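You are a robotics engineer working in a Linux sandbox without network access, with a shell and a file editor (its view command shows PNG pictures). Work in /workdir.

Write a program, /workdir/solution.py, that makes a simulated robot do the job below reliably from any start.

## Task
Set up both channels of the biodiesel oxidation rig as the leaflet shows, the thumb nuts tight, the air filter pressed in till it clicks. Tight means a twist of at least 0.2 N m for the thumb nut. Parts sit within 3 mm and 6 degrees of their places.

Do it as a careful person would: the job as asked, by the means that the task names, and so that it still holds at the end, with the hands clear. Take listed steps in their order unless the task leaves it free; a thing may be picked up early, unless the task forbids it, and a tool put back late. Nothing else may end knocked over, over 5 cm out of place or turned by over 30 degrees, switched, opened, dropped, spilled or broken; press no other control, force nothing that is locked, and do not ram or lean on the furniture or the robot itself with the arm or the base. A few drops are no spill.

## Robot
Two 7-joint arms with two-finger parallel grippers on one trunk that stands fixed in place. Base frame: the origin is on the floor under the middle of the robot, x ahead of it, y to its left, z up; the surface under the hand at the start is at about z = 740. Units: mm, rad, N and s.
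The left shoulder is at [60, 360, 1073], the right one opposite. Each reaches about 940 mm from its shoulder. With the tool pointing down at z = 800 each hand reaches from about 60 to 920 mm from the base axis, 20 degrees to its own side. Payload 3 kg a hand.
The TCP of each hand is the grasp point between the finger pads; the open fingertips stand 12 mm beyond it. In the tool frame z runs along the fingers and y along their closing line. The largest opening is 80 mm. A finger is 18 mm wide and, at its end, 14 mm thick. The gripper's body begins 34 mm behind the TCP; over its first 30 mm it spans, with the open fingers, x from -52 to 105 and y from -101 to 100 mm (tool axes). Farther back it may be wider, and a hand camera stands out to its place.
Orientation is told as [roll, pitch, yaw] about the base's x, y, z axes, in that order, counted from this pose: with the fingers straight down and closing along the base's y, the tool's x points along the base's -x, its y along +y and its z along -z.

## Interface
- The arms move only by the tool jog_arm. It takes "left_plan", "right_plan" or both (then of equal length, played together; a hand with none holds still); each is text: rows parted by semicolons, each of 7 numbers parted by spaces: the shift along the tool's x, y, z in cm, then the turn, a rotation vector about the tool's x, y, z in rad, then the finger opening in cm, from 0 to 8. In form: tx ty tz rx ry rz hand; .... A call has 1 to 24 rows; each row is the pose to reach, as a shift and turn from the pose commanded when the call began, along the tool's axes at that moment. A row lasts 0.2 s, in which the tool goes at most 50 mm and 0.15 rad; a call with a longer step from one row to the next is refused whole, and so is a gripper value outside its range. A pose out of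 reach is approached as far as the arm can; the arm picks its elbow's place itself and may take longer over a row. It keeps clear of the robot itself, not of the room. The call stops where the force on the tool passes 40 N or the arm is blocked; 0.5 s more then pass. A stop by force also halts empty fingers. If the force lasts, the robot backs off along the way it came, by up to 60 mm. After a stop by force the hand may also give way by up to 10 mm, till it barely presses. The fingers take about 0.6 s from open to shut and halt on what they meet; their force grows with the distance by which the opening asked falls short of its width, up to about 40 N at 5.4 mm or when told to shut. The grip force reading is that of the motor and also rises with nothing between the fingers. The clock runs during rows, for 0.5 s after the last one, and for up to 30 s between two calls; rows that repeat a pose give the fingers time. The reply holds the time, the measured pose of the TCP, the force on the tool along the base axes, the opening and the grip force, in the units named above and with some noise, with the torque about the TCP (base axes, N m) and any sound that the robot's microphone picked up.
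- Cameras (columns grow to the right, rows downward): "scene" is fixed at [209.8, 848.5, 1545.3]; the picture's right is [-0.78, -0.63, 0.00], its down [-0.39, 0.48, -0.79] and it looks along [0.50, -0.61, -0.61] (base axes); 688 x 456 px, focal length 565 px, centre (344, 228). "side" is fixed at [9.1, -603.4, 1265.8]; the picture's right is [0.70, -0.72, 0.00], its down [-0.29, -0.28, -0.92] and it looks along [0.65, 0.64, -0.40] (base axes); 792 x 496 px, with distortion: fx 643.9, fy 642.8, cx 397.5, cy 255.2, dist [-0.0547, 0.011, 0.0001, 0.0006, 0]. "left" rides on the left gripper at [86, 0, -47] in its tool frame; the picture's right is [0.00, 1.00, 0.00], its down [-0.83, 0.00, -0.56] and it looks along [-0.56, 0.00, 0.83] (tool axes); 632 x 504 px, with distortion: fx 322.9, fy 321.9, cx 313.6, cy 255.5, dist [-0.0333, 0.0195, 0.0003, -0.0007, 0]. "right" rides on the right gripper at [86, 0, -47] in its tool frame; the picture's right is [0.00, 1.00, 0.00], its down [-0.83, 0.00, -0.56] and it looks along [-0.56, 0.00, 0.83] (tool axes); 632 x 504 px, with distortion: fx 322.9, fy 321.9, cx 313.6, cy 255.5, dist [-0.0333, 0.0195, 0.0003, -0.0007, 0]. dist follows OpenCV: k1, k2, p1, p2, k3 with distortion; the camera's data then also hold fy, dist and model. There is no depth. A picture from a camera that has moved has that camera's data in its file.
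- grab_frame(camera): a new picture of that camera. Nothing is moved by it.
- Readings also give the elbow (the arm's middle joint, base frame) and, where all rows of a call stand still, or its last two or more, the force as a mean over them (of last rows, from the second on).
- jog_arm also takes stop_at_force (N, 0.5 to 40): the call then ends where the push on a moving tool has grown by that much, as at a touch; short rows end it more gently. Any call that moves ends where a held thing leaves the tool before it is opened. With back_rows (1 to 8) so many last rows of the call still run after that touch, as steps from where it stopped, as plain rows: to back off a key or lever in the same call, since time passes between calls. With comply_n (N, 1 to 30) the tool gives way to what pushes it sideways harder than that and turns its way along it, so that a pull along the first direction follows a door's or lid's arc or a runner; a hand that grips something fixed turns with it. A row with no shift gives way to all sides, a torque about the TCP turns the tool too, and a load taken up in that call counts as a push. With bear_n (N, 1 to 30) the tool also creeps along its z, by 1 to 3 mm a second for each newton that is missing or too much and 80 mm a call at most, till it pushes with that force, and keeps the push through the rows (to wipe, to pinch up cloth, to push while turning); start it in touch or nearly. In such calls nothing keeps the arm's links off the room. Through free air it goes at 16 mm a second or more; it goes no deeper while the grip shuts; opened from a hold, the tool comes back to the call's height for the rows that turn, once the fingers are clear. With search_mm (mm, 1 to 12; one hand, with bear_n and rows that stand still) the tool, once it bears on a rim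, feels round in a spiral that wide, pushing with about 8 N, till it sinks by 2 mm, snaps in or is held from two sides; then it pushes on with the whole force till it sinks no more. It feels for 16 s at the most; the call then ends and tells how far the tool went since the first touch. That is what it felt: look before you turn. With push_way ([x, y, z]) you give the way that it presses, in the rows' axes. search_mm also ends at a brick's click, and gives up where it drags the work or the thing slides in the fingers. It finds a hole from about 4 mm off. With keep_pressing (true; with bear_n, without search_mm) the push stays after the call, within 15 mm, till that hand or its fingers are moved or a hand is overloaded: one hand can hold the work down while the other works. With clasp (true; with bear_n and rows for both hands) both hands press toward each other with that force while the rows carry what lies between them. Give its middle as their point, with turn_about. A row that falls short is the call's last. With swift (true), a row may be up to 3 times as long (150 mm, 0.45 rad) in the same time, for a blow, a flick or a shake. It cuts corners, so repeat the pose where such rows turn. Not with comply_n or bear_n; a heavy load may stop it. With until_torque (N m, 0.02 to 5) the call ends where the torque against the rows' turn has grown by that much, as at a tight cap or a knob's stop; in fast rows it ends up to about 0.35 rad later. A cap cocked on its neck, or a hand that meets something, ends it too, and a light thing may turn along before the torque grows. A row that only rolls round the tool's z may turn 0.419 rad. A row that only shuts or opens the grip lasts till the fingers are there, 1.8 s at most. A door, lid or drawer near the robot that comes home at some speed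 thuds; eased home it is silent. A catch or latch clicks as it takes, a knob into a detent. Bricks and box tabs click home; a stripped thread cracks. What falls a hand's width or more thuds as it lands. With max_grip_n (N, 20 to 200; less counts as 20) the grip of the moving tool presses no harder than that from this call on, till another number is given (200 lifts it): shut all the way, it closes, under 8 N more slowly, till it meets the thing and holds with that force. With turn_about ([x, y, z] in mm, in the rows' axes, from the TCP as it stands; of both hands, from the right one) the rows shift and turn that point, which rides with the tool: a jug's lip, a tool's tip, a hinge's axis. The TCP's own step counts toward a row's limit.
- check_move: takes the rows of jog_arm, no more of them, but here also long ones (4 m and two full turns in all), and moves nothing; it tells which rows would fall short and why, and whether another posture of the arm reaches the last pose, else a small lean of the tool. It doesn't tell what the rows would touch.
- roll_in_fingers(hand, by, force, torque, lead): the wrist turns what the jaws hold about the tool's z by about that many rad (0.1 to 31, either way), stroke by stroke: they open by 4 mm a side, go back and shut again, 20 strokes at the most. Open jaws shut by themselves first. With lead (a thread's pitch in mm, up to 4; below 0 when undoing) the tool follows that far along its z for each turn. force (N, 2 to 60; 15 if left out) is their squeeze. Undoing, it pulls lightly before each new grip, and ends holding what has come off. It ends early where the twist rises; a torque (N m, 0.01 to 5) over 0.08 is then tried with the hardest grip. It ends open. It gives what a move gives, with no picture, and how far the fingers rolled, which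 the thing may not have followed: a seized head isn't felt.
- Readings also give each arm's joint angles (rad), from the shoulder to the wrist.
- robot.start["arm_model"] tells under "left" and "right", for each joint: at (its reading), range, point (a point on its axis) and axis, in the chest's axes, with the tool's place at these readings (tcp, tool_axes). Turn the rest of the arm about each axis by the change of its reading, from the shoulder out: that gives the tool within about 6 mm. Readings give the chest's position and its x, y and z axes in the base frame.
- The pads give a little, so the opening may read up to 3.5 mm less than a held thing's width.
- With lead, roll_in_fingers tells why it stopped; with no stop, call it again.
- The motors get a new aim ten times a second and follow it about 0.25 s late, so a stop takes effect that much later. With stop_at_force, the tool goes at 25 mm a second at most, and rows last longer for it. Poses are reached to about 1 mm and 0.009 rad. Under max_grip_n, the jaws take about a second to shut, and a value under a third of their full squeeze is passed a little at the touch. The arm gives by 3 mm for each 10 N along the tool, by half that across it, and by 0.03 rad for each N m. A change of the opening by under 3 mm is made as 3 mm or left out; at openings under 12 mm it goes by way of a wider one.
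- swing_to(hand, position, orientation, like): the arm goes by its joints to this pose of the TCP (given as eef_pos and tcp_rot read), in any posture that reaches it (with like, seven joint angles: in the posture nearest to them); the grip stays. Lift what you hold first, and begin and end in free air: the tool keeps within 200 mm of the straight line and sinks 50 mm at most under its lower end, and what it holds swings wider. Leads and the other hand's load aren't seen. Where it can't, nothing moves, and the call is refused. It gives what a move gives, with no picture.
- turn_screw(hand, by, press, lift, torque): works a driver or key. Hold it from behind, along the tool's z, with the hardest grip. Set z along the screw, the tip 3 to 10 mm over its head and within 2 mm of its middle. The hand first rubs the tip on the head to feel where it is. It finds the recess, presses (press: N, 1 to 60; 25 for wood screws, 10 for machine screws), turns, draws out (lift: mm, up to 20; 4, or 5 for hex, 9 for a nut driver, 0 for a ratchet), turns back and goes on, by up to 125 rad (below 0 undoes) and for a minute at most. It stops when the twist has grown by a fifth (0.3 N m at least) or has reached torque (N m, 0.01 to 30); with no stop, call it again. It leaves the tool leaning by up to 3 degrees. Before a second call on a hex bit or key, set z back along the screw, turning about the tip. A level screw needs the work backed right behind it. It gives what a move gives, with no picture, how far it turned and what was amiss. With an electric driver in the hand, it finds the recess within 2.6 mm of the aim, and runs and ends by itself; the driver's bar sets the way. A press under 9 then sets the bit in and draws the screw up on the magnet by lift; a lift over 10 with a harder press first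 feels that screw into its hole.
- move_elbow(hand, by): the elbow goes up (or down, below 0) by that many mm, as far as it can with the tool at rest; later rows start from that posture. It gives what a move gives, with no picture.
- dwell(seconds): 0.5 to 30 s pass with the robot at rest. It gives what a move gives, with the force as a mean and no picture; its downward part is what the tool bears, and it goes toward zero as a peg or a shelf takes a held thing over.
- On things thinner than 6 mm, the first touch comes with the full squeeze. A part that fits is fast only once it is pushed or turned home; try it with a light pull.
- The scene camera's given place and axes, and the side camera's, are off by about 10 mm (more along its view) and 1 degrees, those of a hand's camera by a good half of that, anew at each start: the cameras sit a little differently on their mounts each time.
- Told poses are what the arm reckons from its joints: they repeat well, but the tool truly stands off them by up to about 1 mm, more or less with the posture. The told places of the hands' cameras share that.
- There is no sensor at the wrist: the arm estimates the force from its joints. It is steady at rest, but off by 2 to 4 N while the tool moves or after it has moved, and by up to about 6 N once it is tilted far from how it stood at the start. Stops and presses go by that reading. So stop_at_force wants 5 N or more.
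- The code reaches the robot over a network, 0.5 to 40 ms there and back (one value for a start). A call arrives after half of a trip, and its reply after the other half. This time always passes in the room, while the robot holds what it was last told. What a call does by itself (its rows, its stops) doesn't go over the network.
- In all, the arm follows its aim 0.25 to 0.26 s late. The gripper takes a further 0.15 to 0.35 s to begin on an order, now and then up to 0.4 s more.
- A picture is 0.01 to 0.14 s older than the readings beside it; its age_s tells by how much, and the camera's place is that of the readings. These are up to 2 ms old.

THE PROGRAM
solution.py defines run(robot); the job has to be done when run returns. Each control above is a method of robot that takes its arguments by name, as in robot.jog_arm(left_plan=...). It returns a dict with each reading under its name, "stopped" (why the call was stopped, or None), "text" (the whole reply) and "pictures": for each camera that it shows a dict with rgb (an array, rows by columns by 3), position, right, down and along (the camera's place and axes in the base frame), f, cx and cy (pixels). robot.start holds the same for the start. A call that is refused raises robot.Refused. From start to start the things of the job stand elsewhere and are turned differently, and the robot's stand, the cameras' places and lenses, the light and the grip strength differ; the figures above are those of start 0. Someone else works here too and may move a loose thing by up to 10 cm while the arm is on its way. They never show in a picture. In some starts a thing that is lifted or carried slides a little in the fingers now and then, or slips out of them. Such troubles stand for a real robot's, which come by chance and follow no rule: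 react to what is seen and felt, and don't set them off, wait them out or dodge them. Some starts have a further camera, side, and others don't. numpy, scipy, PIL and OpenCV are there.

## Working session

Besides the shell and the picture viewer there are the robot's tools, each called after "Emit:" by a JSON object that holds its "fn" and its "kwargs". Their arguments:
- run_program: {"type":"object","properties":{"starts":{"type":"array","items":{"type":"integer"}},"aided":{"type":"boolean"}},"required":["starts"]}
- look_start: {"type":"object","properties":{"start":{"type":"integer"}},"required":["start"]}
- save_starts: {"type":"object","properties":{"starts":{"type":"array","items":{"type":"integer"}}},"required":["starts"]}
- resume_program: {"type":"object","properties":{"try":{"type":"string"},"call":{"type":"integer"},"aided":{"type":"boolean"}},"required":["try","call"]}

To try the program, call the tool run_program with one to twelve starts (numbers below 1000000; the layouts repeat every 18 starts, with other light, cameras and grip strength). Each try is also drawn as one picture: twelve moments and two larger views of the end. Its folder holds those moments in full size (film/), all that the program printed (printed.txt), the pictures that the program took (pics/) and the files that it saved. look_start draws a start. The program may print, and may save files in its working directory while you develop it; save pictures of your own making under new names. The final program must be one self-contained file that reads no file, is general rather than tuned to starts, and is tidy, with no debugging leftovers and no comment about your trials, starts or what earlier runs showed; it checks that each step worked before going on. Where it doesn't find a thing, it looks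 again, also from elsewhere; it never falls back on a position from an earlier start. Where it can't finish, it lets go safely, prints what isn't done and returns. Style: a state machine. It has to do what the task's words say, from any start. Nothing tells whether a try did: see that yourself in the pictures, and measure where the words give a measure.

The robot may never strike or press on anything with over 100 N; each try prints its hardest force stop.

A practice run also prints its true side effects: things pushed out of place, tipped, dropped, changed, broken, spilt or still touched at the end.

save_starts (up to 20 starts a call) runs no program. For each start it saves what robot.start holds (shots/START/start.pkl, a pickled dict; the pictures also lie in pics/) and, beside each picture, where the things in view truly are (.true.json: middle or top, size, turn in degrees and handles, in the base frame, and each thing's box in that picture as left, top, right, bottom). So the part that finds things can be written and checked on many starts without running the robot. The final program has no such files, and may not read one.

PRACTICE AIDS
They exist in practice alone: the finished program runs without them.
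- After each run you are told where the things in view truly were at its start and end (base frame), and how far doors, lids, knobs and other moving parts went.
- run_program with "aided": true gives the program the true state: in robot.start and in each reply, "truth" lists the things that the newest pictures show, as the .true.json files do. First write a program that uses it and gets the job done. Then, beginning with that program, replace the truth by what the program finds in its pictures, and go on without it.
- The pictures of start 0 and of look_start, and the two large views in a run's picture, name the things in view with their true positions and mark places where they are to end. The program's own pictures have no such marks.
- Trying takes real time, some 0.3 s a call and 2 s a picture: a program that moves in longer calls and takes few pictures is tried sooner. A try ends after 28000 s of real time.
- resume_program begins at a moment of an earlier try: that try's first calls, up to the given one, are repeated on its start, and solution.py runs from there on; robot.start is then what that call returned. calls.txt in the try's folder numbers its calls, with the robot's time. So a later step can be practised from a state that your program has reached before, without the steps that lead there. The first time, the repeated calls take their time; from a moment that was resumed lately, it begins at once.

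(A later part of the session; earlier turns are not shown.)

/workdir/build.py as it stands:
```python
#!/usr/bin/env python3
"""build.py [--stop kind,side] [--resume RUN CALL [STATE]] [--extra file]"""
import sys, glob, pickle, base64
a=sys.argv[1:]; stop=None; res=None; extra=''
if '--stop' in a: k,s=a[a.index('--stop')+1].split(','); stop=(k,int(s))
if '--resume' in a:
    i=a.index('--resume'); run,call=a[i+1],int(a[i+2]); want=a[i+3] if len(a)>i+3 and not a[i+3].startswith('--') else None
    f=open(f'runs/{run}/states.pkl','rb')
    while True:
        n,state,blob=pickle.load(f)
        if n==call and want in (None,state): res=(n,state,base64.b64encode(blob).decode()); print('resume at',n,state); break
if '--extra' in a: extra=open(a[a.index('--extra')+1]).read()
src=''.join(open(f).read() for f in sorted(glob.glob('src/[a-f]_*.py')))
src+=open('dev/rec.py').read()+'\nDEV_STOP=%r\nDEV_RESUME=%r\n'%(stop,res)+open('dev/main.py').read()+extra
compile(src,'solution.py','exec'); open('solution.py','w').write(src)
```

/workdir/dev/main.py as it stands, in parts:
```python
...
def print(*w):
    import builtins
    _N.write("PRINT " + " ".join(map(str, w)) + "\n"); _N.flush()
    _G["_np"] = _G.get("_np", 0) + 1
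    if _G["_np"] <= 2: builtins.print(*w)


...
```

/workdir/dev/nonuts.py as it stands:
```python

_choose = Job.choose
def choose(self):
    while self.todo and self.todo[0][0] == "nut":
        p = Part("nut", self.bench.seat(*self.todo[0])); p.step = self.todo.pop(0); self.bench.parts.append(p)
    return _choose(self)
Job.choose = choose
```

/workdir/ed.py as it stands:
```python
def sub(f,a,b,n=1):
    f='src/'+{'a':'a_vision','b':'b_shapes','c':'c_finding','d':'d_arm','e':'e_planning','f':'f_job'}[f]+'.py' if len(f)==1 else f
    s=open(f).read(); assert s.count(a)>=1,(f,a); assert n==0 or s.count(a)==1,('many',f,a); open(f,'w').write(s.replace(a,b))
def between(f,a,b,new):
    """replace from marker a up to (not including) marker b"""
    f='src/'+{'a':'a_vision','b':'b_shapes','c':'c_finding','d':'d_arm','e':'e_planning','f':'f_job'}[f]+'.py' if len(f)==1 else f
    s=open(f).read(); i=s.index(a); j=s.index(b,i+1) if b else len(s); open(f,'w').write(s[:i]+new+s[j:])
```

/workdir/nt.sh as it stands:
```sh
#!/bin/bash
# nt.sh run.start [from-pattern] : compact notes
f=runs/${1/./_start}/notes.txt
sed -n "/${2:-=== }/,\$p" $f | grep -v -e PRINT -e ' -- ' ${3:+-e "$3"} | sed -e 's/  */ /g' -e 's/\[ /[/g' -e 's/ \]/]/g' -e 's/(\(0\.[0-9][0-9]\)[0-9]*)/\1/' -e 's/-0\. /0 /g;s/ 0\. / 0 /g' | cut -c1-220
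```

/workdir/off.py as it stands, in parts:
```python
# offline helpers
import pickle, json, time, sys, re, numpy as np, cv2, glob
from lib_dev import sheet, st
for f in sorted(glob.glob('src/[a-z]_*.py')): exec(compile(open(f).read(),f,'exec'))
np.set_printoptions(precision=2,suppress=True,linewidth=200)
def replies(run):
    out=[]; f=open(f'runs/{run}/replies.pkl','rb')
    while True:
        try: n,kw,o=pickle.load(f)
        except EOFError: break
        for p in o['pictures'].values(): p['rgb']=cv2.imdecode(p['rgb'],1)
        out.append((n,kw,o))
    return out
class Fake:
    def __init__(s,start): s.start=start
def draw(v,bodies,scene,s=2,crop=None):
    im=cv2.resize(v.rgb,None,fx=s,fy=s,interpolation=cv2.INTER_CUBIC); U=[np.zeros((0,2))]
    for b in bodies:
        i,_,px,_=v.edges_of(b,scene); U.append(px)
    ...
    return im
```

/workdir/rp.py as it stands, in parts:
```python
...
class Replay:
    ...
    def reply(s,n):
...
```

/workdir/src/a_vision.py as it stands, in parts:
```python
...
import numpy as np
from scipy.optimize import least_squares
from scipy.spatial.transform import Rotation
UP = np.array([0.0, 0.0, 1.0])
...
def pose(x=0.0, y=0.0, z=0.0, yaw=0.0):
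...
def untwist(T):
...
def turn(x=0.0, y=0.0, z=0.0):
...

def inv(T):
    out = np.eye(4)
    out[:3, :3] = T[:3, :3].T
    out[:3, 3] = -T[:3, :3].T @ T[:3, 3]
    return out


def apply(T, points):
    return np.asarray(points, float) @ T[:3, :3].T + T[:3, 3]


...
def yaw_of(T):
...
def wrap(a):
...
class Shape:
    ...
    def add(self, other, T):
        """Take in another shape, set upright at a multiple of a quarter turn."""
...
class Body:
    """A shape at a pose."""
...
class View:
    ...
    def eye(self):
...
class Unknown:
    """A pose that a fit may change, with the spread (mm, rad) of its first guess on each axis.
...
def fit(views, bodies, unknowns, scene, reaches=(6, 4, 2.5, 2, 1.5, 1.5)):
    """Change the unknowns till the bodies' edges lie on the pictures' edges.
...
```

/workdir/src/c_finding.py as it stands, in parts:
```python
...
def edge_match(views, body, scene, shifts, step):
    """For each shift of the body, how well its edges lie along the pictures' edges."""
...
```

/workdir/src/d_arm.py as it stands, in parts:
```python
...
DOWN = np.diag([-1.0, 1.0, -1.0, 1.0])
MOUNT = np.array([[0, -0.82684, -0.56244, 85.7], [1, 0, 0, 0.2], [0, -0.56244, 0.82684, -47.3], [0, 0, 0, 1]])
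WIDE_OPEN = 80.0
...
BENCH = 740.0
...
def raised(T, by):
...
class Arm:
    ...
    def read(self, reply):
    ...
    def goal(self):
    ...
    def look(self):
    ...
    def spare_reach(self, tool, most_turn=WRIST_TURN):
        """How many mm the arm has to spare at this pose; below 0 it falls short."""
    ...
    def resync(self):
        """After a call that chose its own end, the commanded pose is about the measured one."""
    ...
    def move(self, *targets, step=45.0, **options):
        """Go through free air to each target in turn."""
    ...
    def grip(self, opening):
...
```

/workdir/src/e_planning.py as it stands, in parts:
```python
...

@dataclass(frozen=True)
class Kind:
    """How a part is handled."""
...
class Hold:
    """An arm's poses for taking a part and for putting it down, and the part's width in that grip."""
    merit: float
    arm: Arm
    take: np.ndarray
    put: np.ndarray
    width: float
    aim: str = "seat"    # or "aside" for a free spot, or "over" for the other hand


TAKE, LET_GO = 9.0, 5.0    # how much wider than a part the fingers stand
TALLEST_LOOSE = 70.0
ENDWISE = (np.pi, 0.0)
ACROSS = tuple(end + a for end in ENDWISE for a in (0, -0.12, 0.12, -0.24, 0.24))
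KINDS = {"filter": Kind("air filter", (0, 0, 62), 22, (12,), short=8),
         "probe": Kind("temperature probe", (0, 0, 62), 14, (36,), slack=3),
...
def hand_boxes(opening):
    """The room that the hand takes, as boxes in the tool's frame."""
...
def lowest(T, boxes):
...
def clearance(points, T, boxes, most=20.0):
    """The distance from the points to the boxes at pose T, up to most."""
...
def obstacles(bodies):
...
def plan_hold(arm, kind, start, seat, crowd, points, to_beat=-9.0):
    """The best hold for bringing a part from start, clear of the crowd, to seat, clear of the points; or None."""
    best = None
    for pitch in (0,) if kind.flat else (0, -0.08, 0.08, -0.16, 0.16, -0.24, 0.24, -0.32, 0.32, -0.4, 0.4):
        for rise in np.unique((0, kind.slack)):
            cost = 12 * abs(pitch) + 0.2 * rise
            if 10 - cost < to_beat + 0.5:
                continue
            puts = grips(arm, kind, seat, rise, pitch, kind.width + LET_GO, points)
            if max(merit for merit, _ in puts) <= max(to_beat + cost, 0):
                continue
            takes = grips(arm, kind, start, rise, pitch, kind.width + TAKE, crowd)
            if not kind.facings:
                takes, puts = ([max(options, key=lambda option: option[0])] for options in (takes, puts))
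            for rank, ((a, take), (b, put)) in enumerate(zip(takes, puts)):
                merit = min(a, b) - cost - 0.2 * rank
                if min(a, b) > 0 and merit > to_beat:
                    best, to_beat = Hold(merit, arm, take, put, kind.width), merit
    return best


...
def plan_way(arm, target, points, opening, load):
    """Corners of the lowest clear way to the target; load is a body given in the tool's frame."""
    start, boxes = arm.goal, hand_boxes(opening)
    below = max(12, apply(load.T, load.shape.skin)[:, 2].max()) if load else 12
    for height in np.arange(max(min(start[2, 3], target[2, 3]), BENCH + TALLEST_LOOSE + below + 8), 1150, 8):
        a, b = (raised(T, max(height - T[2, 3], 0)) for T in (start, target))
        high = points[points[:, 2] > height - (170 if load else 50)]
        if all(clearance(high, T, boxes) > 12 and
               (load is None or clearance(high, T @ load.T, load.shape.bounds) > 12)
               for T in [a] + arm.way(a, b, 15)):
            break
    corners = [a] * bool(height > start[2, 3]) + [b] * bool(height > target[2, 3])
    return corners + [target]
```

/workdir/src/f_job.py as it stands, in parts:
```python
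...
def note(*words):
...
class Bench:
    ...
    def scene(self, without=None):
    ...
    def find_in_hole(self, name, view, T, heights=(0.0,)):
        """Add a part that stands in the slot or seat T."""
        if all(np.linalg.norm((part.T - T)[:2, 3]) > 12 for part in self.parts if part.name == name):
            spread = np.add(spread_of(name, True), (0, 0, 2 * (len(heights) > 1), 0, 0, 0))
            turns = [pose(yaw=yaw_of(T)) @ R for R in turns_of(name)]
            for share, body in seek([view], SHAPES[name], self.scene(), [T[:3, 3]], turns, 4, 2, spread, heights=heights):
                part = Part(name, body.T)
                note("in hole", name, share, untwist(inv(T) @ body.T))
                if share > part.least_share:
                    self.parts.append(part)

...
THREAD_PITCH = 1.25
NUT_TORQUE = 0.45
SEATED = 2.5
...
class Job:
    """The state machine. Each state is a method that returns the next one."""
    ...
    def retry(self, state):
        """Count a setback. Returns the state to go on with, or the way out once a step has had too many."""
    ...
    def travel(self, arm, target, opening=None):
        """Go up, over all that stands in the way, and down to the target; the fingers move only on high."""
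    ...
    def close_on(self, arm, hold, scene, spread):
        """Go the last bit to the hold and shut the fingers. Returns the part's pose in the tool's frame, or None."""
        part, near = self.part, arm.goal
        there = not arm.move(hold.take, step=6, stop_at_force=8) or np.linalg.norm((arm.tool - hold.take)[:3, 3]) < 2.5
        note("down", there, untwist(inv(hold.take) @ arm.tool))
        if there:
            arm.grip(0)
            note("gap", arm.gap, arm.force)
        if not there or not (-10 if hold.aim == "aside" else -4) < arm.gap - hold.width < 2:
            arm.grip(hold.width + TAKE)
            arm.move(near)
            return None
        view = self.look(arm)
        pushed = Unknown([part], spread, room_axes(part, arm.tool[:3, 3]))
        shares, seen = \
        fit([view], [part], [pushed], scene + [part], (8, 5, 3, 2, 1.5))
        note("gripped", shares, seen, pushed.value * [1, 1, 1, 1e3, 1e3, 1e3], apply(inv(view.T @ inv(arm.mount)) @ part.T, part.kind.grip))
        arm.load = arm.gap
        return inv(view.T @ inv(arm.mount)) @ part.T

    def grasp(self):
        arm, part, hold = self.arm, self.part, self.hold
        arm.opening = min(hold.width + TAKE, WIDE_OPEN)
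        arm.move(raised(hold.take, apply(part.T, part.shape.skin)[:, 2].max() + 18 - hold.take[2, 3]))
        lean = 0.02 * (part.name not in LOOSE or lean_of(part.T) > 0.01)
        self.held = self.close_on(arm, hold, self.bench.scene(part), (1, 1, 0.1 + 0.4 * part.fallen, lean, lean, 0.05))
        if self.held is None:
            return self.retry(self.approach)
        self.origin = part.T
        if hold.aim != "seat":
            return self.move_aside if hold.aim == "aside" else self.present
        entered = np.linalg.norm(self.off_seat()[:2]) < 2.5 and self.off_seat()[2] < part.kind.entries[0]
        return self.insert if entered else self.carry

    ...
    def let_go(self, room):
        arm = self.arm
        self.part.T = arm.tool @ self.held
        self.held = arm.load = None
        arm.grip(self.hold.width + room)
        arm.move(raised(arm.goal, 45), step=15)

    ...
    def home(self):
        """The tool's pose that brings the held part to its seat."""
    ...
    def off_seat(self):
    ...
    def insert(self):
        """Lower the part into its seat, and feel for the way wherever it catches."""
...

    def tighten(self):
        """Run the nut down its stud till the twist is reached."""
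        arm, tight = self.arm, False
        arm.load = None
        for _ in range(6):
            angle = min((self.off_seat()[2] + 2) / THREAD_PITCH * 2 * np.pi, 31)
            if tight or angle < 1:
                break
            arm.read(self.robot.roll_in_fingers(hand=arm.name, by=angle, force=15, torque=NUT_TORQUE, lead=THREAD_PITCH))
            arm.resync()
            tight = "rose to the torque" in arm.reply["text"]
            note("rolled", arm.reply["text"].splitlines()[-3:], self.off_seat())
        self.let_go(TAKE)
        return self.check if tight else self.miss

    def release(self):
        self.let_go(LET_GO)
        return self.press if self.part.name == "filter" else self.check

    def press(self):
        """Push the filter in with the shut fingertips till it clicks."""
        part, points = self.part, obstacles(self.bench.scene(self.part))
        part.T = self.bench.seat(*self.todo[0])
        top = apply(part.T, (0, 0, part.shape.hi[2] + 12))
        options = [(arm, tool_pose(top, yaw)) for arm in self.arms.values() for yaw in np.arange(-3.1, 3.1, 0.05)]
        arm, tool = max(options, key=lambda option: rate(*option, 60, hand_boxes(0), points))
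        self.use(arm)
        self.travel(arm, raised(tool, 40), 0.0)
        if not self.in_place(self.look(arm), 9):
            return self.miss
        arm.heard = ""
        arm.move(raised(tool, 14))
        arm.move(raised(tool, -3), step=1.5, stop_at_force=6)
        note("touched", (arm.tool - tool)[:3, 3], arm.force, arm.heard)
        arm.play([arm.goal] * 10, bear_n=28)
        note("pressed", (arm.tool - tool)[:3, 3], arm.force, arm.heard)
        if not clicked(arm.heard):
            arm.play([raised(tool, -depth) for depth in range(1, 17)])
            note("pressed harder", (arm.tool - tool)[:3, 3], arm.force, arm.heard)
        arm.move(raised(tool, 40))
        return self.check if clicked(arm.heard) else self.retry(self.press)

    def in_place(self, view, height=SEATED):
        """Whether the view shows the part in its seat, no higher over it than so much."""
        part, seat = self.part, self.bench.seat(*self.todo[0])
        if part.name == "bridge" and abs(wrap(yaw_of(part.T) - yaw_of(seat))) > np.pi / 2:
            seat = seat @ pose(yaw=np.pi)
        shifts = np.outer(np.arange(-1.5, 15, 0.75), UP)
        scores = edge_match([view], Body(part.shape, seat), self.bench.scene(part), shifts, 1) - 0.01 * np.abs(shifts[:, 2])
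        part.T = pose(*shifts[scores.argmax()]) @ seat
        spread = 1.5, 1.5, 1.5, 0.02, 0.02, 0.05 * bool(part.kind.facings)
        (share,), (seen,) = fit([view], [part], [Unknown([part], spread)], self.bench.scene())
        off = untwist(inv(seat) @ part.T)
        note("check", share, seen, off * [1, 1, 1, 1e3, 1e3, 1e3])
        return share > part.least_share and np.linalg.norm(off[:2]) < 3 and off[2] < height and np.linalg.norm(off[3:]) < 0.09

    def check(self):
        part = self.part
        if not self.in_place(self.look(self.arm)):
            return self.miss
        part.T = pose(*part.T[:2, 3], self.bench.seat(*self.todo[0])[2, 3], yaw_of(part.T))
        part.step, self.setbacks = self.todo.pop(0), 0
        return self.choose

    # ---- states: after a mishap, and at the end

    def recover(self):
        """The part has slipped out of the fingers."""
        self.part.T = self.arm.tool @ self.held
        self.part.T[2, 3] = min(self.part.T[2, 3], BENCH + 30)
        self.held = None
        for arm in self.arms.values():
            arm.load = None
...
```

View /workdir/v/a.png

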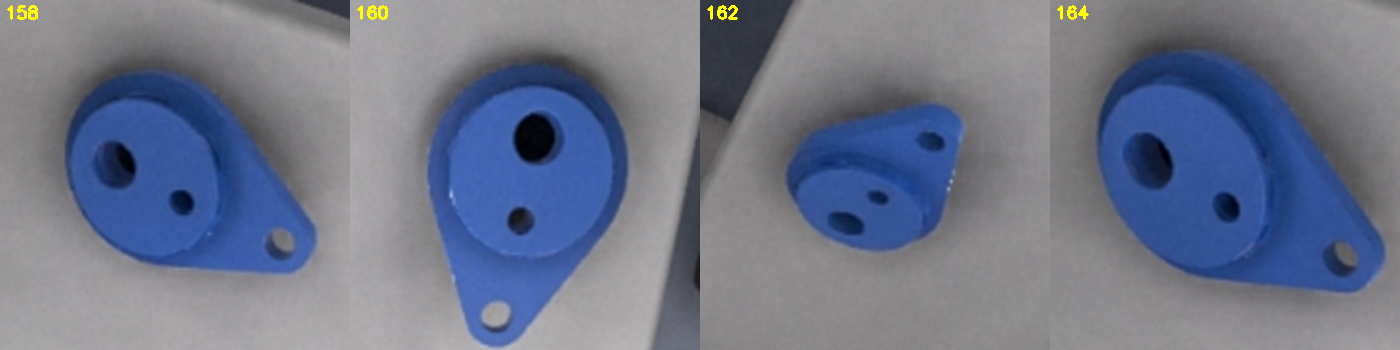

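```bash
cd /workdir && grep -A22 "^#224 " runs/015_start14/log.txt | grep -e KEYS -e "^right_" | cut -c1-200 | head; cat > /tmp/e2.py <<'EOF'
import sys; sys.path.insert(0,'/workdir')
from ed import *
between('f','    def tighten(self):','    def release(self):','''    def tighten(self):
        """Run the nut down its stud till the twist is reached."""
        arm, tight, height = self.arm, False, self.off_seat()[2]
        arm.load = None
        while not tight and height > -3:
            arm.read(self.robot.roll_in_fingers(hand=arm.name, by=16, force=15, torque=NUT_TORQUE, lead=THREAD_PITCH))
            arm.resync()
            tight = "rose to the torque" in arm.reply["text"]
            height -= max(arm.reply["fingers rolled"], 4) * THREAD_PITCH / (2 * np.pi)
            note("rolled", arm.reply["fingers rolled"], tight, height, self.off_seat(), arm.heard[-20:])
            arm.opening = self.hold.width + TAKE
            arm.move(pose(*max(height, 0) * UP - self.off_seat()) @ arm.goal)
        self.let_go(TAKE)
        return self.check if tight else self.miss

''')
between('f','    def in_place(self','    # ---- states: after a mishap','''    def height_in_seat(self):
        """How high a new picture shows the part standing in its seat; None if it isn't there."""
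        part, seat, view = self.part, self.bench.seat(*self.todo[0]), self.look(self.arm)
        if part.name == "bridge" and abs(wrap(yaw_of(part.T) - yaw_of(seat))) > np.pi / 2:
            seat = seat @ pose(yaw=np.pi)
        shifts = np.outer(np.arange(-1.5, 15, 0.75), UP)
        scores = edge_match([view], Body(part.shape, seat), self.bench.scene(part), shifts, 1) - 0.01 * np.abs(shifts[:, 2])
        part.T = pose(*shifts[scores.argmax()]) @ seat
        spread = 1.5, 1.5, 1.5, 0.02, 0.02, 0.05 * bool(part.kind.facings)
        (share,), (seen,) = fit([view], [part], [Unknown([part], spread)], self.bench.scene())
        off = untwist(inv(seat) @ part.T)
        note("check", share, seen, off * [1, 1, 1, 1e3, 1e3, 1e3])
        there = share > part.least_share and np.linalg.norm(off[:2]) < 3 and np.linalg.norm(off[3:]) < 0.09
        return off[2] if there else None

    def check(self):
        part, left = self.part, self.part.T
        height = self.height_in_seat()
        if height is None:
            return self.miss
        if height > (1.2 if part.name == "nut" else SEATED):
            self.hold.take = pose(*(part.T - left)[:3, 3]) @ self.hold.put
            return self.retry(self.press if part.name == "filter" else self.reseat)
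        part.T = pose(*part.T[:2, 3], self.bench.seat(*self.todo[0])[2, 3], yaw_of(part.T))
        part.step, self.setbacks = self.todo.pop(0), 0
        return self.choose

    def reseat(self):
        """Take hold again of a part that stands high in its seat."""
        self.arm.move(raised(self.hold.take, 28))
        self.held = self.close_on(self.arm, self.hold, self.bench.scene(self.part), (1, 1, 0.5, 0.02, 0.02, 0.03))
        return self.miss if self.held is None else self.insert

''')
sub('f','''        if not self.in_place(self.look(arm), 9):
            return self.miss
''','''        height = self.height_in_seat()
        if height is None or height > 9:
            return self.miss
''')
sub('f','''        self.part.T = arm.tool @ self.held
        self.held = arm.load = None
''','''        self.part.T, self.hold.put = arm.tool @ self.held, arm.tool
        self.held = arm.load = None
''')
sub('f','''        part, near = self.part, arm.goal
''','''        part, near, opening = self.part, arm.goal, arm.opening
''')
sub('f','arm.grip(hold.width + TAKE)\n            arm.move(near)','arm.grip(opening)\n            arm.move(near)')
sub('f','arm.opening = min(hold.width + TAKE, WIDE_OPEN)\n        arm.move(raised(hold.take, apply','arm.opening = min(hold.width + hold.room, WIDE_OPEN)\n        arm.move(raised(hold.take, apply')
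sub('e','''TAKE, LET_GO = 9.0, 5.0    # how much wider than a part the fingers stand
TALLEST_LOOSE''','''TALLEST_LOOSE''')
sub('e','''@dataclass(frozen=True)
class Kind''','''TAKE, LET_GO = 9.0, 5.0    # how much wider than a part the fingers stand


@dataclass(frozen=True)
class Kind''')
sub('e','''for the other hand


TALL''','''for the other hand
    room: float = TAKE


TALL''')
sub('e','''    best = None
    for pitch in (0,) if kind.flat''','''    best, room = None, TAKE if np.linalg.norm((start - seat)[:2, 3]) > 5 else LET_GO
    for pitch in (0,) if kind.flat''')
sub('e','kind.width + TAKE, crowd)','kind.width + room, crowd)')
sub('e','Hold(merit, arm, take, put, kind.width), merit','Hold(merit, arm, take, put, kind.width, room=room), merit')
sub('f','''turns, 4, 2, spread, heights=heights)''','''turns, 4 * (len(heights) == 1), 2, spread, heights=heights)''')
EOF
python3 /tmp/e2.py
cat > dev/topple.py <<'EOF'

exec(open if False else "")  if False else None
_carry = Job.carry; _DONE = set(); _rng = None
def carry(self):
    global _rng
    if _rng is None: _rng = np.random.default_rng(int(abs(self.bench.rig.T[0, 3]) * 1000))
    step, arm, part = self.todo[0], self.arm, self.part
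    if part.name in _DONE or part.name not in TOPPLE or (step[1] and sum(s[0] == part.name for s in self.todo) == 2 and _rng.random() < 0.5):
        return _carry(self)
    _DONE.add(part.name)
    pts = obstacles(self.bench.scene(part)); boxes = hand_boxes(min(self.hold.width + 14, 80))
    for k in range(4000):
        spot = np.array([_rng.uniform(600, 720), part.T[1, 3] + _rng.normal(0, 60 + k / 20), BENCH])
        if abs(spot[1] - 50) > 500: continue
        yaw = _rng.uniform(-np.pi, np.pi)
        if part.name in ("lance", "bridge"): R = pose(yaw=yaw) @ turn(x=_rng.choice([-0.4, 0.4])); drop = 2
        elif part.name in ("cover", "head", "nut"): R = pose(yaw=yaw) @ turn(y=1.75); drop = 75
        else: R = pose(yaw=yaw) @ turn(y=1.0); drop = 2
        tool = pose(*spot) @ R @ DOWN; T = tool @ self.held
        shift = np.r_[(spot - Body(part.shape, T).middle)[:2], BENCH + drop - apply(T, part.shape.skin)[:, 2].min()]
        tool = pose(*shift) @ tool
        if np.linalg.norm(pts[:, :2] - spot[:2], axis=1).min() < part.shape.radius * 1.3 + 22 - k / 200: continue
        if lowest(tool, boxes) > BENCH + 6 and arm.spare_reach(tool, 2.2) > 20 and arm.spare_reach(raised(tool, 200), 2.2) > 10 and clearance(np.vstack([pts, pts - 30 * UP, pts - 60 * UP]), tool, boxes) > 15: break
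    else:
        note("NO TOPPLE SPOT"); return _carry(self)
    high = raised(tool, 990 - tool[2, 3])
    self.travel(arm, pose(*(high[:3, 3] - arm.goal[:3, 3])) @ arm.goal)
    arm.move(high, raised(tool, 20)); arm.move(tool)
    note("TOPPLE", part.name, spot, yaw, k)
    arm.load = None; arm.grip(min(self.hold.width + 14, 80)); arm.move(raised(tool, 40) @ pose(z=-20), high)
    self.held = inv(arm.tool) @ tool @ self.held
    raise Slipped
Job.carry = carry
EOF
sed -i 2d dev/topple.py; (cat dev/nonuts.py dev/topple.py; echo 'TOPPLE=set(KINDS)') > /tmp/x.py; python3 build.py --extra /tmp/x.py
```

```text
right_eef_pos: [724.7, -27.4, 895.3]
right_tcp_rot: [-0.009, -0.012, -1.412]
right_force: [-1.6, -0.4, -0.8]
right_mean force: [-1.26, -0.38, -0.98]
right_wrist_torque: [0.17, -0.19, 0.15]
right_finger_gap: 40.0
right_grasp_force: 0.1
right_joint angles: [0.606, 0.824, -0.197, 1.297, 0.157, 1.049, 1.801]
right_elbow: [305.0, -210.1, 1228.0]
```

```bash
cd /workdir && grep -A32 "^#224 " runs/015_start14/log.txt | grep -e KEYS | head -1; for c in 222 223 224 225; do grep -A26 "^#$c " runs/015_start14/log.txt | grep -e "^right_tcp_rot" | head -1; done
```

```text
STOPPED=None KEYS=['fingers rolled', 'strokes']
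right_tcp_rot: [0.002, 0.0, 1.569]
right_tcp_rot: [-0.017, -0.007, -1.402]
right_tcp_rot: [-0.009, -0.012, -1.412]
right_tcp_rot: [-0.017, 0.003, -0.611]
```

```bash
cd /workdir && python3 - <<'EOF'
from ed import *
sub('f','''            arm.opening = self.hold.width + TAKE
            arm.move(pose(*max(height, 0) * UP - self.off_seat()) @ arm.goal)
''','''            arm.opening, self.hold.put = self.hold.width + TAKE, arm.tool
            arm.move(raised(self.home(), max(height, 0)))
''')
EOF
python3 build.py --extra /tmp/x.py
```

```text
(no output)
```

Emit:
{"fn": "run_program", "kwargs": {"starts": [0,3,8,12]}}

```text
start 0: the program ran to its end; ended at 118 s after 78 calls; force stops 0; side effects: ox filter is still touched; picture: runs/016_start0/film.png
truly, at the start (base frame, mm): heat sleeve middle [668.0, 232.0, 769.0], turned -104.0 degrees; reaction tube middle [775.0, 407.0, 806.0], turned -90.0 degrees; measuring cup middle [609.0, 402.0, 775.0], turned -86.0 degrees; cup cover middle [580.0, 318.0, 752.0], turned -95.0 degrees; tube head middle [568.0, 178.0, 747.0], turned 124.0 degrees; air lance middle [780.0, 300.0, 817.0], turned 0.0 degrees; electrode middle [757.0, -160.0, 788.0], turned -90.0 degrees; vapour bridge middle [807.0, -190.0, 796.0], turned -90.0 degrees; heat sleeve middle [686.0, -180.0, 769.0], turned -109.0 degrees; reaction tube middle [775.0, 347.0, 806.0], turned -90.0 degrees; measuring cup middle [596.0, -307.0, 775.0], turned -93.0 degrees; cup cover middle [591.0, -207.0, 752.0], turned 109.0 degrees; tube head middle [605.0, -97.0, 747.0], turned -49.0 degrees; air lance middle [780.0, 258.0, 817.0], turned 0.0 degrees; electrode middle [757.0, -210.0, 788.0], turned -90.0 degrees; vapour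 bridge middle [807.0, -290.0, 796.0], turned -90.0 degrees
truly, at the end (base frame, mm): heat sleeve middle [668.0, 232.0, 769.0], turned -104.0 degrees; reaction tube middle [775.0, 407.0, 806.0], turned -90.0 degrees; measuring cup middle [609.0, 402.0, 775.0], turned -86.0 degrees; cup cover middle [580.0, 318.0, 752.0], turned -95.0 degrees; tube head middle [568.0, 178.0, 747.0], turned 124.0 degrees; air lance middle [780.0, 300.0, 817.0], turned 0.0 degrees; electrode middle [757.0, -160.0, 788.0], turned -90.0 degrees; vapour bridge middle [807.0, -190.0, 796.0], turned -90.0 degrees; heat sleeve middle [686.0, -180.0, 769.0], turned -109.0 degrees; reaction tube middle [775.0, 347.0, 806.0], turned -90.0 degrees; measuring cup middle [596.0, -307.0, 775.0], turned -93.0 degrees; cup cover middle [591.0, -207.0, 752.0], turned 109.0 degrees; tube head middle [605.0, -97.0, 747.0], turned -49.0 degrees; air lance middle [780.0, 258.0, 817.0], turned 0.0 degrees; electrode middle [757.0, -210.0, 788.0], turned -90.0 degrees; vapour bridge middle [807.0, -290.0, 796.0], turned -90.0 degrees
~~~~~~~~~~~~^^^^^^^^^^^^^^^^^^^^^^^^^^^^^^
  File "solution.py", line 1700, in set_down
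    self.travel(self.arm, raised(tool, 15 if self.part.name in LOOSE else 50))
    ~~~~~~~~~~~^^^^^^^^^^^^^^^^^^^^^^^^^^^^^^^^^^^^^^^^^^^^^^^^^^^^^^^^^^^^^^^
  File "solution.py", line 1443, in travel
    corners = plan_way(arm, target, points, opening or arm.opening, load)
  File "solution.py", line 1213, in plan_way
    corners = [a] * bool(height > start[2, 3]) + [b] * bool(height > target[2, 3])
               ^
UnboundLocalError: cannot access local variable 'a' where it is not associated with a value

start 3: the program ran to its end; ended at 117 s after 77 calls; force stops 0; side effects: ox filter is still touched; picture: runs/016_start3/film.png
truly, at the start (base frame, mm): heat sleeve middle [680.0, 238.0, 769.0], turned -102.0 degrees; reaction tube middle [775.0, 407.0, 806.0], turned -90.0 degrees; measuring cup middle [643.0, 427.0, 775.0], turned -82.0 degrees; cup cover middle [585.0, 276.0, 752.0], turned -104.0 degrees; tube head middle [558.0, 165.0, 747.0], turned 98.0 degrees; air lance middle [780.0, 300.0, 817.0], turned 0.0 degrees; electrode middle [757.0, -160.0, 788.0], turned -90.0 degrees; vapour bridge middle [807.0, -190.0, 796.0], turned -90.0 degrees; heat sleeve middle [679.0, -149.0, 769.0], turned -83.0 degrees; reaction tube middle [775.0, 347.0, 806.0], turned -90.0 degrees; measuring cup middle [649.0, -310.0, 775.0], turned -93.0 degrees; cup cover middle [598.0, -186.0, 752.0], turned 85.0 degrees; tube head middle [606.0, -71.0, 747.0], turned -83.0 degrees; air lance middle [780.0, 258.0, 817.0], turned 0.0 degrees; electrode middle [757.0, -210.0, 788.0], turned -90.0 degrees; vapour bridge middle [807.0, -290.0, 796.0], turned -90.0 degrees
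truly, at the end (base frame, mm): heat sleeve middle [680.0, 238.0, 769.0], turned -102.0 degrees; reaction tube middle [775.0, 407.0, 806.0], turned -90.0 degrees; measuring cup middle [643.0, 427.0, 775.0], turned -82.0 degrees; cup cover middle [585.0, 276.0, 752.0], turned -104.0 degrees; tube head middle [558.0, 165.0, 747.0], turned 98.0 degrees; air lance middle [780.0, 300.0, 817.0], turned 0.0 degrees; electrode middle [757.0, -160.0, 788.0], turned -90.0 degrees; vapour bridge middle [807.0, -190.0, 796.0], turned -90.0 degrees; heat sleeve middle [679.0, -149.0, 769.0], turned -83.0 degrees; reaction tube middle [775.0, 347.0, 806.0], turned -90.0 degrees; measuring cup middle [649.0, -310.0, 775.0], turned -93.0 degrees; cup cover middle [598.0, -186.0, 752.0], turned 85.0 degrees; tube head middle [606.0, -71.0, 747.0], turned -83.0 degrees; air lance middle [780.0, 258.0, 817.0], turned 0.0 degrees; electrode middle [757.0, -210.0, 788.0], turned -90.0 degrees; vapour bridge middle [807.0, -290.0, 796.0], turned -90.0 degrees
~~~~~~~~~~~~^^^^^^^^^^^^^^^^^^^^^^^^^^^^^^
  File "solution.py", line 1700, in set_down
    self.travel(self.arm, raised(tool, 15 if self.part.name in LOOSE else 50))
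    ~~~~~~~~~~~^^^^^^^^^^^^^^^^^^^^^^^^^^^^^^^^^^^^^^^^^^^^^^^^^^^^^^^^^^^^^^^
  File "solution.py", line 1443, in travel
    corners = plan_way(arm, target, points, opening or arm.opening, load)
  File "solution.py", line 1213, in plan_way
    corners = [a] * bool(height > start[2, 3]) + [b] * bool(height > target[2, 3])
               ^
UnboundLocalError: cannot access local variable 'a' where it is not associated with a value

start 8: the program ran to its end; ended at 119 s after 77 calls; force stops 0; side effects: ox filter is still touched; picture: runs/016_start8/film.png
truly, at the start (base frame, mm): heat sleeve middle [662.0, 283.0, 769.0], turned -84.0 degrees; reaction tube middle [775.0, 407.0, 806.0], turned -90.0 degrees; measuring cup middle [573.0, 399.0, 775.0], turned -94.0 degrees; cup cover middle [573.0, 296.0, 752.0], turned -97.0 degrees; tube head middle [591.0, 185.0, 747.0], turned 107.0 degrees; air lance middle [780.0, 300.0, 817.0], turned 0.0 degrees; electrode middle [757.0, -160.0, 788.0], turned -90.0 degrees; vapour bridge middle [807.0, -190.0, 796.0], turned -90.0 degrees; heat sleeve middle [667.0, -194.0, 769.0], turned -105.0 degrees; reaction tube middle [775.0, 347.0, 806.0], turned -90.0 degrees; measuring cup middle [663.0, -295.0, 775.0], turned -63.0 degrees; cup cover middle [584.0, -197.0, 752.0], turned 106.0 degrees; tube head middle [554.0, -49.0, 747.0], turned -91.0 degrees; air lance middle [780.0, 258.0, 817.0], turned 0.0 degrees; electrode middle [757.0, -210.0, 788.0], turned -90.0 degrees; vapour bridge middle [807.0, -290.0, 796.0], turned -90.0 degrees
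truly, at the end (base frame, mm): heat sleeve middle [662.0, 283.0, 769.0], turned -84.0 degrees; reaction tube middle [775.0, 407.0, 806.0], turned -90.0 degrees; measuring cup middle [573.0, 399.0, 775.0], turned -94.0 degrees; cup cover middle [573.0, 296.0, 752.0], turned -97.0 degrees; tube head middle [591.0, 185.0, 747.0], turned 107.0 degrees; air lance middle [780.0, 300.0, 817.0], turned 0.0 degrees; electrode middle [757.0, -160.0, 788.0], turned -90.0 degrees; vapour bridge middle [807.0, -190.0, 796.0], turned -90.0 degrees; heat sleeve middle [667.0, -194.0, 769.0], turned -105.0 degrees; reaction tube middle [775.0, 347.0, 806.0], turned -90.0 degrees; measuring cup middle [663.0, -295.0, 775.0], turned -63.0 degrees; cup cover middle [584.0, -197.0, 752.0], turned 106.0 degrees; tube head middle [554.0, -49.0, 747.0], turned -91.0 degrees; air lance middle [780.0, 258.0, 817.0], turned 0.0 degrees; electrode middle [757.0, -210.0, 788.0], turned -90.0 degrees; vapour bridge middle [807.0, -290.0, 796.0], turned -90.0 degrees
~~~~~~~~~~~~^^^^^^^^^^^^^^^^^^^^^^^^^^^^^^
  File "solution.py", line 1700, in set_down
    self.travel(self.arm, raised(tool, 15 if self.part.name in LOOSE else 50))
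    ~~~~~~~~~~~^^^^^^^^^^^^^^^^^^^^^^^^^^^^^^^^^^^^^^^^^^^^^^^^^^^^^^^^^^^^^^^
  File "solution.py", line 1443, in travel
    corners = plan_way(arm, target, points, opening or arm.opening, load)
  File "solution.py", line 1213, in plan_way
    corners = [a] * bool(height > start[2, 3]) + [b] * bool(height > target[2, 3])
               ^
UnboundLocalError: cannot access local variable 'a' where it is not associated with a value

start 12: the program ran to its end; ended at 119 s after 77 calls; force stops 0; side effects: ox filter is still touched; picture: runs/016_start12/film.png
truly, at the start (base frame, mm): heat sleeve middle [673.0, 236.0, 769.0], turned -55.0 degrees; reaction tube middle [775.0, 407.0, 806.0], turned -90.0 degrees; measuring cup middle [694.0, 429.0, 775.0], turned -86.0 degrees; cup cover middle [647.0, 340.0, 752.0], turned -94.0 degrees; tube head middle [569.0, 184.0, 747.0], turned 83.0 degrees; air lance middle [780.0, 300.0, 817.0], turned 0.0 degrees; electrode middle [757.0, -160.0, 788.0], turned -90.0 degrees; vapour bridge middle [807.0, -190.0, 796.0], turned -90.0 degrees; heat sleeve middle [664.0, -209.0, 769.0], turned -100.0 degrees; reaction tube middle [775.0, 347.0, 806.0], turned -90.0 degrees; measuring cup middle [652.0, -292.0, 775.0], turned -91.0 degrees; cup cover middle [574.0, -178.0, 752.0], turned 101.0 degrees; tube head middle [562.0, -84.0, 747.0], turned -99.0 degrees; air lance middle [780.0, 258.0, 817.0], turned 0.0 degrees; electrode middle [757.0, -210.0, 788.0], turned -90.0 degrees; vapour bridge middle [807.0, -290.0, 796.0], turned -90.0 degrees
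truly, at the end (base frame, mm): heat sleeve middle [673.0, 236.0, 769.0], turned -55.0 degrees; reaction tube middle [775.0, 407.0, 806.0], turned -90.0 degrees; measuring cup middle [694.0, 429.0, 775.0], turned -86.0 degrees; cup cover middle [647.0, 340.0, 752.0], turned -94.0 degrees; tube head middle [569.0, 184.0, 747.0], turned 83.0 degrees; air lance middle [780.0, 300.0, 817.0], turned 0.0 degrees; electrode middle [757.0, -160.0, 788.0], turned -90.0 degrees; vapour bridge middle [807.0, -190.0, 796.0], turned -90.0 degrees; heat sleeve middle [664.0, -209.0, 769.0], turned -100.0 degrees; reaction tube middle [775.0, 347.0, 806.0], turned -90.0 degrees; measuring cup middle [652.0, -292.0, 775.0], turned -91.0 degrees; cup cover middle [574.0, -178.0, 752.0], turned 101.0 degrees; tube head middle [562.0, -84.0, 747.0], turned -99.0 degrees; air lance middle [780.0, 258.0, 817.0], turned 0.0 degrees; electrode middle [757.0, -210.0, 788.0], turned -90.0 degrees; vapour bridge middle [807.0, -290.0, 796.0], turned -90.0 degrees
~~~~~~~~~~~~^^^^^^^^^^^^^^^^^^^^^^^^^^^^^^
  File "solution.py", line 1700, in set_down
    self.travel(self.arm, raised(tool, 15 if self.part.name in LOOSE else 50))
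    ~~~~~~~~~~~^^^^^^^^^^^^^^^^^^^^^^^^^^^^^^^^^^^^^^^^^^^^^^^^^^^^^^^^^^^^^^^
  File "solution.py", line 1443, in travel
    corners = plan_way(arm, target, points, opening or arm.opening, load)
  File "solution.py", line 1213, in plan_way
    corners = [a] * bool(height > start[2, 3]) + [b] * bool(height > target[2, 3])
               ^
UnboundLocalError: cannot access local variable 'a' where it is not associated with a value
```

```bash
cd /workdir && ./nt.sh 016.0 "=== " "look" | cut -c1-190 | head -60
```

```text
=== [('filter', 0)] call 26 t=39
 26 plan filter right seat 0.96 [755.69 -322.32 832.11] 0.04 [775.2 47.65 853.11] -2.32 0.16
 28 refit 0.76 156.00 [0. 0 0.]
 28 located 0.76 [-0.17 -0.19 0.01 0.26 0.75 0.]
 30 down True [0.23 0 -0.13 0 0 -0.]
 31 gap 20.60 [0.8 -0.3 -0.7]
 32 gripped [0.79] [113.] [0.05 0.13 0 -1.06 2.31 -0.39] [-0.32 0.03 0.41]
 35 TOPPLE filter [663.32 -403.59 740.] -1.13 9
 37 SETBACK 1 recover
 37 SETBACK 2 search
 39 search ['filter'] [663.32 -403.59 762.93]
 41 search ['filter'] [663.32 -403.59 762.93]
 43 search ['filter'] [663.32 -403.59 762.93]
 43 try 1 0.37 0.75 500.00 11.83 [670. -413.11 751.13] 1.53 2.03 0.56
 43 try 2 0.36 0.92 488.00 12.86 [665.6 -404.13 751.33] 1.58 -1.12 0.41
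 43 try 3 0.35 0.74 497.00 11.48 [670.05 -413.11 751.1] 1.53 2.04 0.56
 43 try 4 0.32 0.92 488.00 12.86 [665.6 -404.12 751.33] 1.58 -1.12 0.41
 43 try 6 0.24 0.92 485.00 12.87 [665.64 -404.15 751.3] 1.58 -1.12 0.41
 43 try 11 0.22 0.74 497.00 11.77 [670. -413.04 751.15] 1.52 2.04 0.58
 43 try 13 0.19 0.91 490.00 12.67 [665.56 -404.11 751.36] 1.58 -1.12 0.40
 43 try 42 0.04 0.75 500.00 11.51 [670.02 -413.28 751.13] 1.54 2.02 0.54
 43 fallen filter False 0.92 (([665.64, -404.15, 751.3]), 1.5763876237872931)
=== [('filter', 0)] call 43 t=73
 43 plan filter right over 6.96 [666.23 -405.17 755.89] -1.12 [666.23 -405.17 755.89] -1.12 0.20
 45 refit 0.95 159.00 [0. 0 0.]
 45 located 0.95 [-0.06 0.11 -0.47 1.02 7.08 -0.07]
 45 review cup 0.44 94.00
 47 down True [-0.22 0.03 0.46 0 0 0.]
 48 gap 20.60 [-0.8 1.1 -0.6]
 49 gripped [0.78] [93.] [0.32 0.37 0.22 -2.8 -2.06 -2.49] [-31.59 0.03 -2.49]
 52 in hand 0.82 0.82 [0.06 -0.02 0.05 0.09 2.32 1.07] [-0.01 -0.01 0.12 0.13 3.99 1.29] 
 52 taker seat 9.75 [-31.54 -0.02 -2.36 1.92 0.13 2.34] -1.43 -1.09 0.00
 54 refit 0.84 127.00 [0. 0 -1.33]
 54 offered [0.21 0.11 0.2 -2.51 6.74 -6.02]
 56 down True [-0.21 -0.67 -0.06 0 0. 0.01]
 57 gap 20.60 [1.9 0.3 0.8]
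 58 gripped [0.82] [92.] [-0.19 -0.1 0.21 1.8 -0.89 0.72] [-0.16 0.46 -0.17]
 64 in hand 0.35 0.35 [-0.01 0.01 -1.96 -0.14 0.48 0.15] [0.05 0.03 -2.14 -0.31 -23.18 0.35] 
 65 hover [-0.43 -0.34 26.12]
 66 lowered False [0.07 -0.44 16.82] [0.3 0.2 1.7]
 67 in hand 0.15 0.22 [-0.02 -0.19 -21.6 0.2 -0.12 -0.05] [1.62 -0.33 -32.35 -0.04 -75.02 -0.4] 
 68 SETBACK 3 carry
 70 in hand 0.00 0.00 [4.72 -17.27 -2486.47 -0.53 3.91 -0.48] [8.51 -8.95 -1394.11 0.14 -0.21 -0.04] 
 71 BLOCKED -164.51104 is not a number from -150 to 150 None
 71 SETBACK 4 back_off
 72 BLOCKED row 3 steps farther than a row can; nothing moved None
 72 SETBACK 5 back_off
 73 BLOCKED row 3 steps farther than a row can; nothing moved None
 73 SETBACK 6 back_off
 74 BLOCKED row 3 steps farther than a row can; nothing moved None
 74 SETBACK 7 back_off
 75 BLOCKED row 3 steps farther than a row can; nothing moved None
 75 SETBACK 8 back_off
 76 BLOCKED row 3 steps farther than a row can; nothing moved None
 76 SETBACK 9 back_off
 77 BLOCKED row 3 steps farther than a row can; nothing moved None
 77 SETBACK 10 back_off
 78 BLOCKED row 3 steps farther than a row can; nothing moved None
 78 SETBACK 11 back_off
Traceback (most recent call last):
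```

```bash
cd /workdir && python3 - <<'EOF'
from ed import *
between('a','def inv(T):','def apply(','')
sub('a','from scipy.optimize','from numpy.linalg import inv\nfrom scipy.optimize')
sub('e','''    for height in np.arange(max(min(start[2, 3], target[2, 3]), BENCH + TALLEST_LOOSE + below + 8), 1150, 8):
''','''    for height in max(min(start[2, 3], target[2, 3]), BENCH + TALLEST_LOOSE + below + 8) + np.arange(0, 300, 8):
''')
EOF
python3 build.py --extra /tmp/x.py; python3 - <<'EOF'
import numpy as np,timeit
T=np.eye(4)
def inv2(T):
    out = np.eye(4)
    out[:3, :3] = T[:3, :3].T
    out[:3, 3] = -T[:3, :3].T @ T[:3, 3]
    return out
print(timeit.timeit(lambda:np.linalg.inv(T),number=20000)/0.02,timeit.timeit(lambda:inv2(T),number=20000)/0.02)
EOF
grep -n "MOUNT = " src/d_arm.py
```

```text
3.3913167999344296 4.137459749836125
6:MOUNT = np.array([[0, -0.82684, -0.56244, 85.7], [1, 0, 0, 0.2], [0, -0.56244, 0.82684, -47.3], [0, 0, 0, 1]])
```

```bash
cd /workdir && python3 - <<'EOF'
from ed import *
between('d','MOUNT = np.array','WIDE_OPEN','MOUNT = pose(85.7, 0.2, -47.3) @ turn(y=-0.59733) @ turn(z=np.pi / 2)\n')
exec(open('off.py').read()); np.set_printoptions(precision=5); print(MOUNT)
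EOF
python3 build.py --extra /tmp/x.py
```

```text
[[  0.       -0.82684  -0.56244  85.7    ]
 [  1.        0.        0.        0.2    ]
 [  0.       -0.56244   0.82684 -47.3    ]
 [  0.        0.        0.        1.     ]]
```

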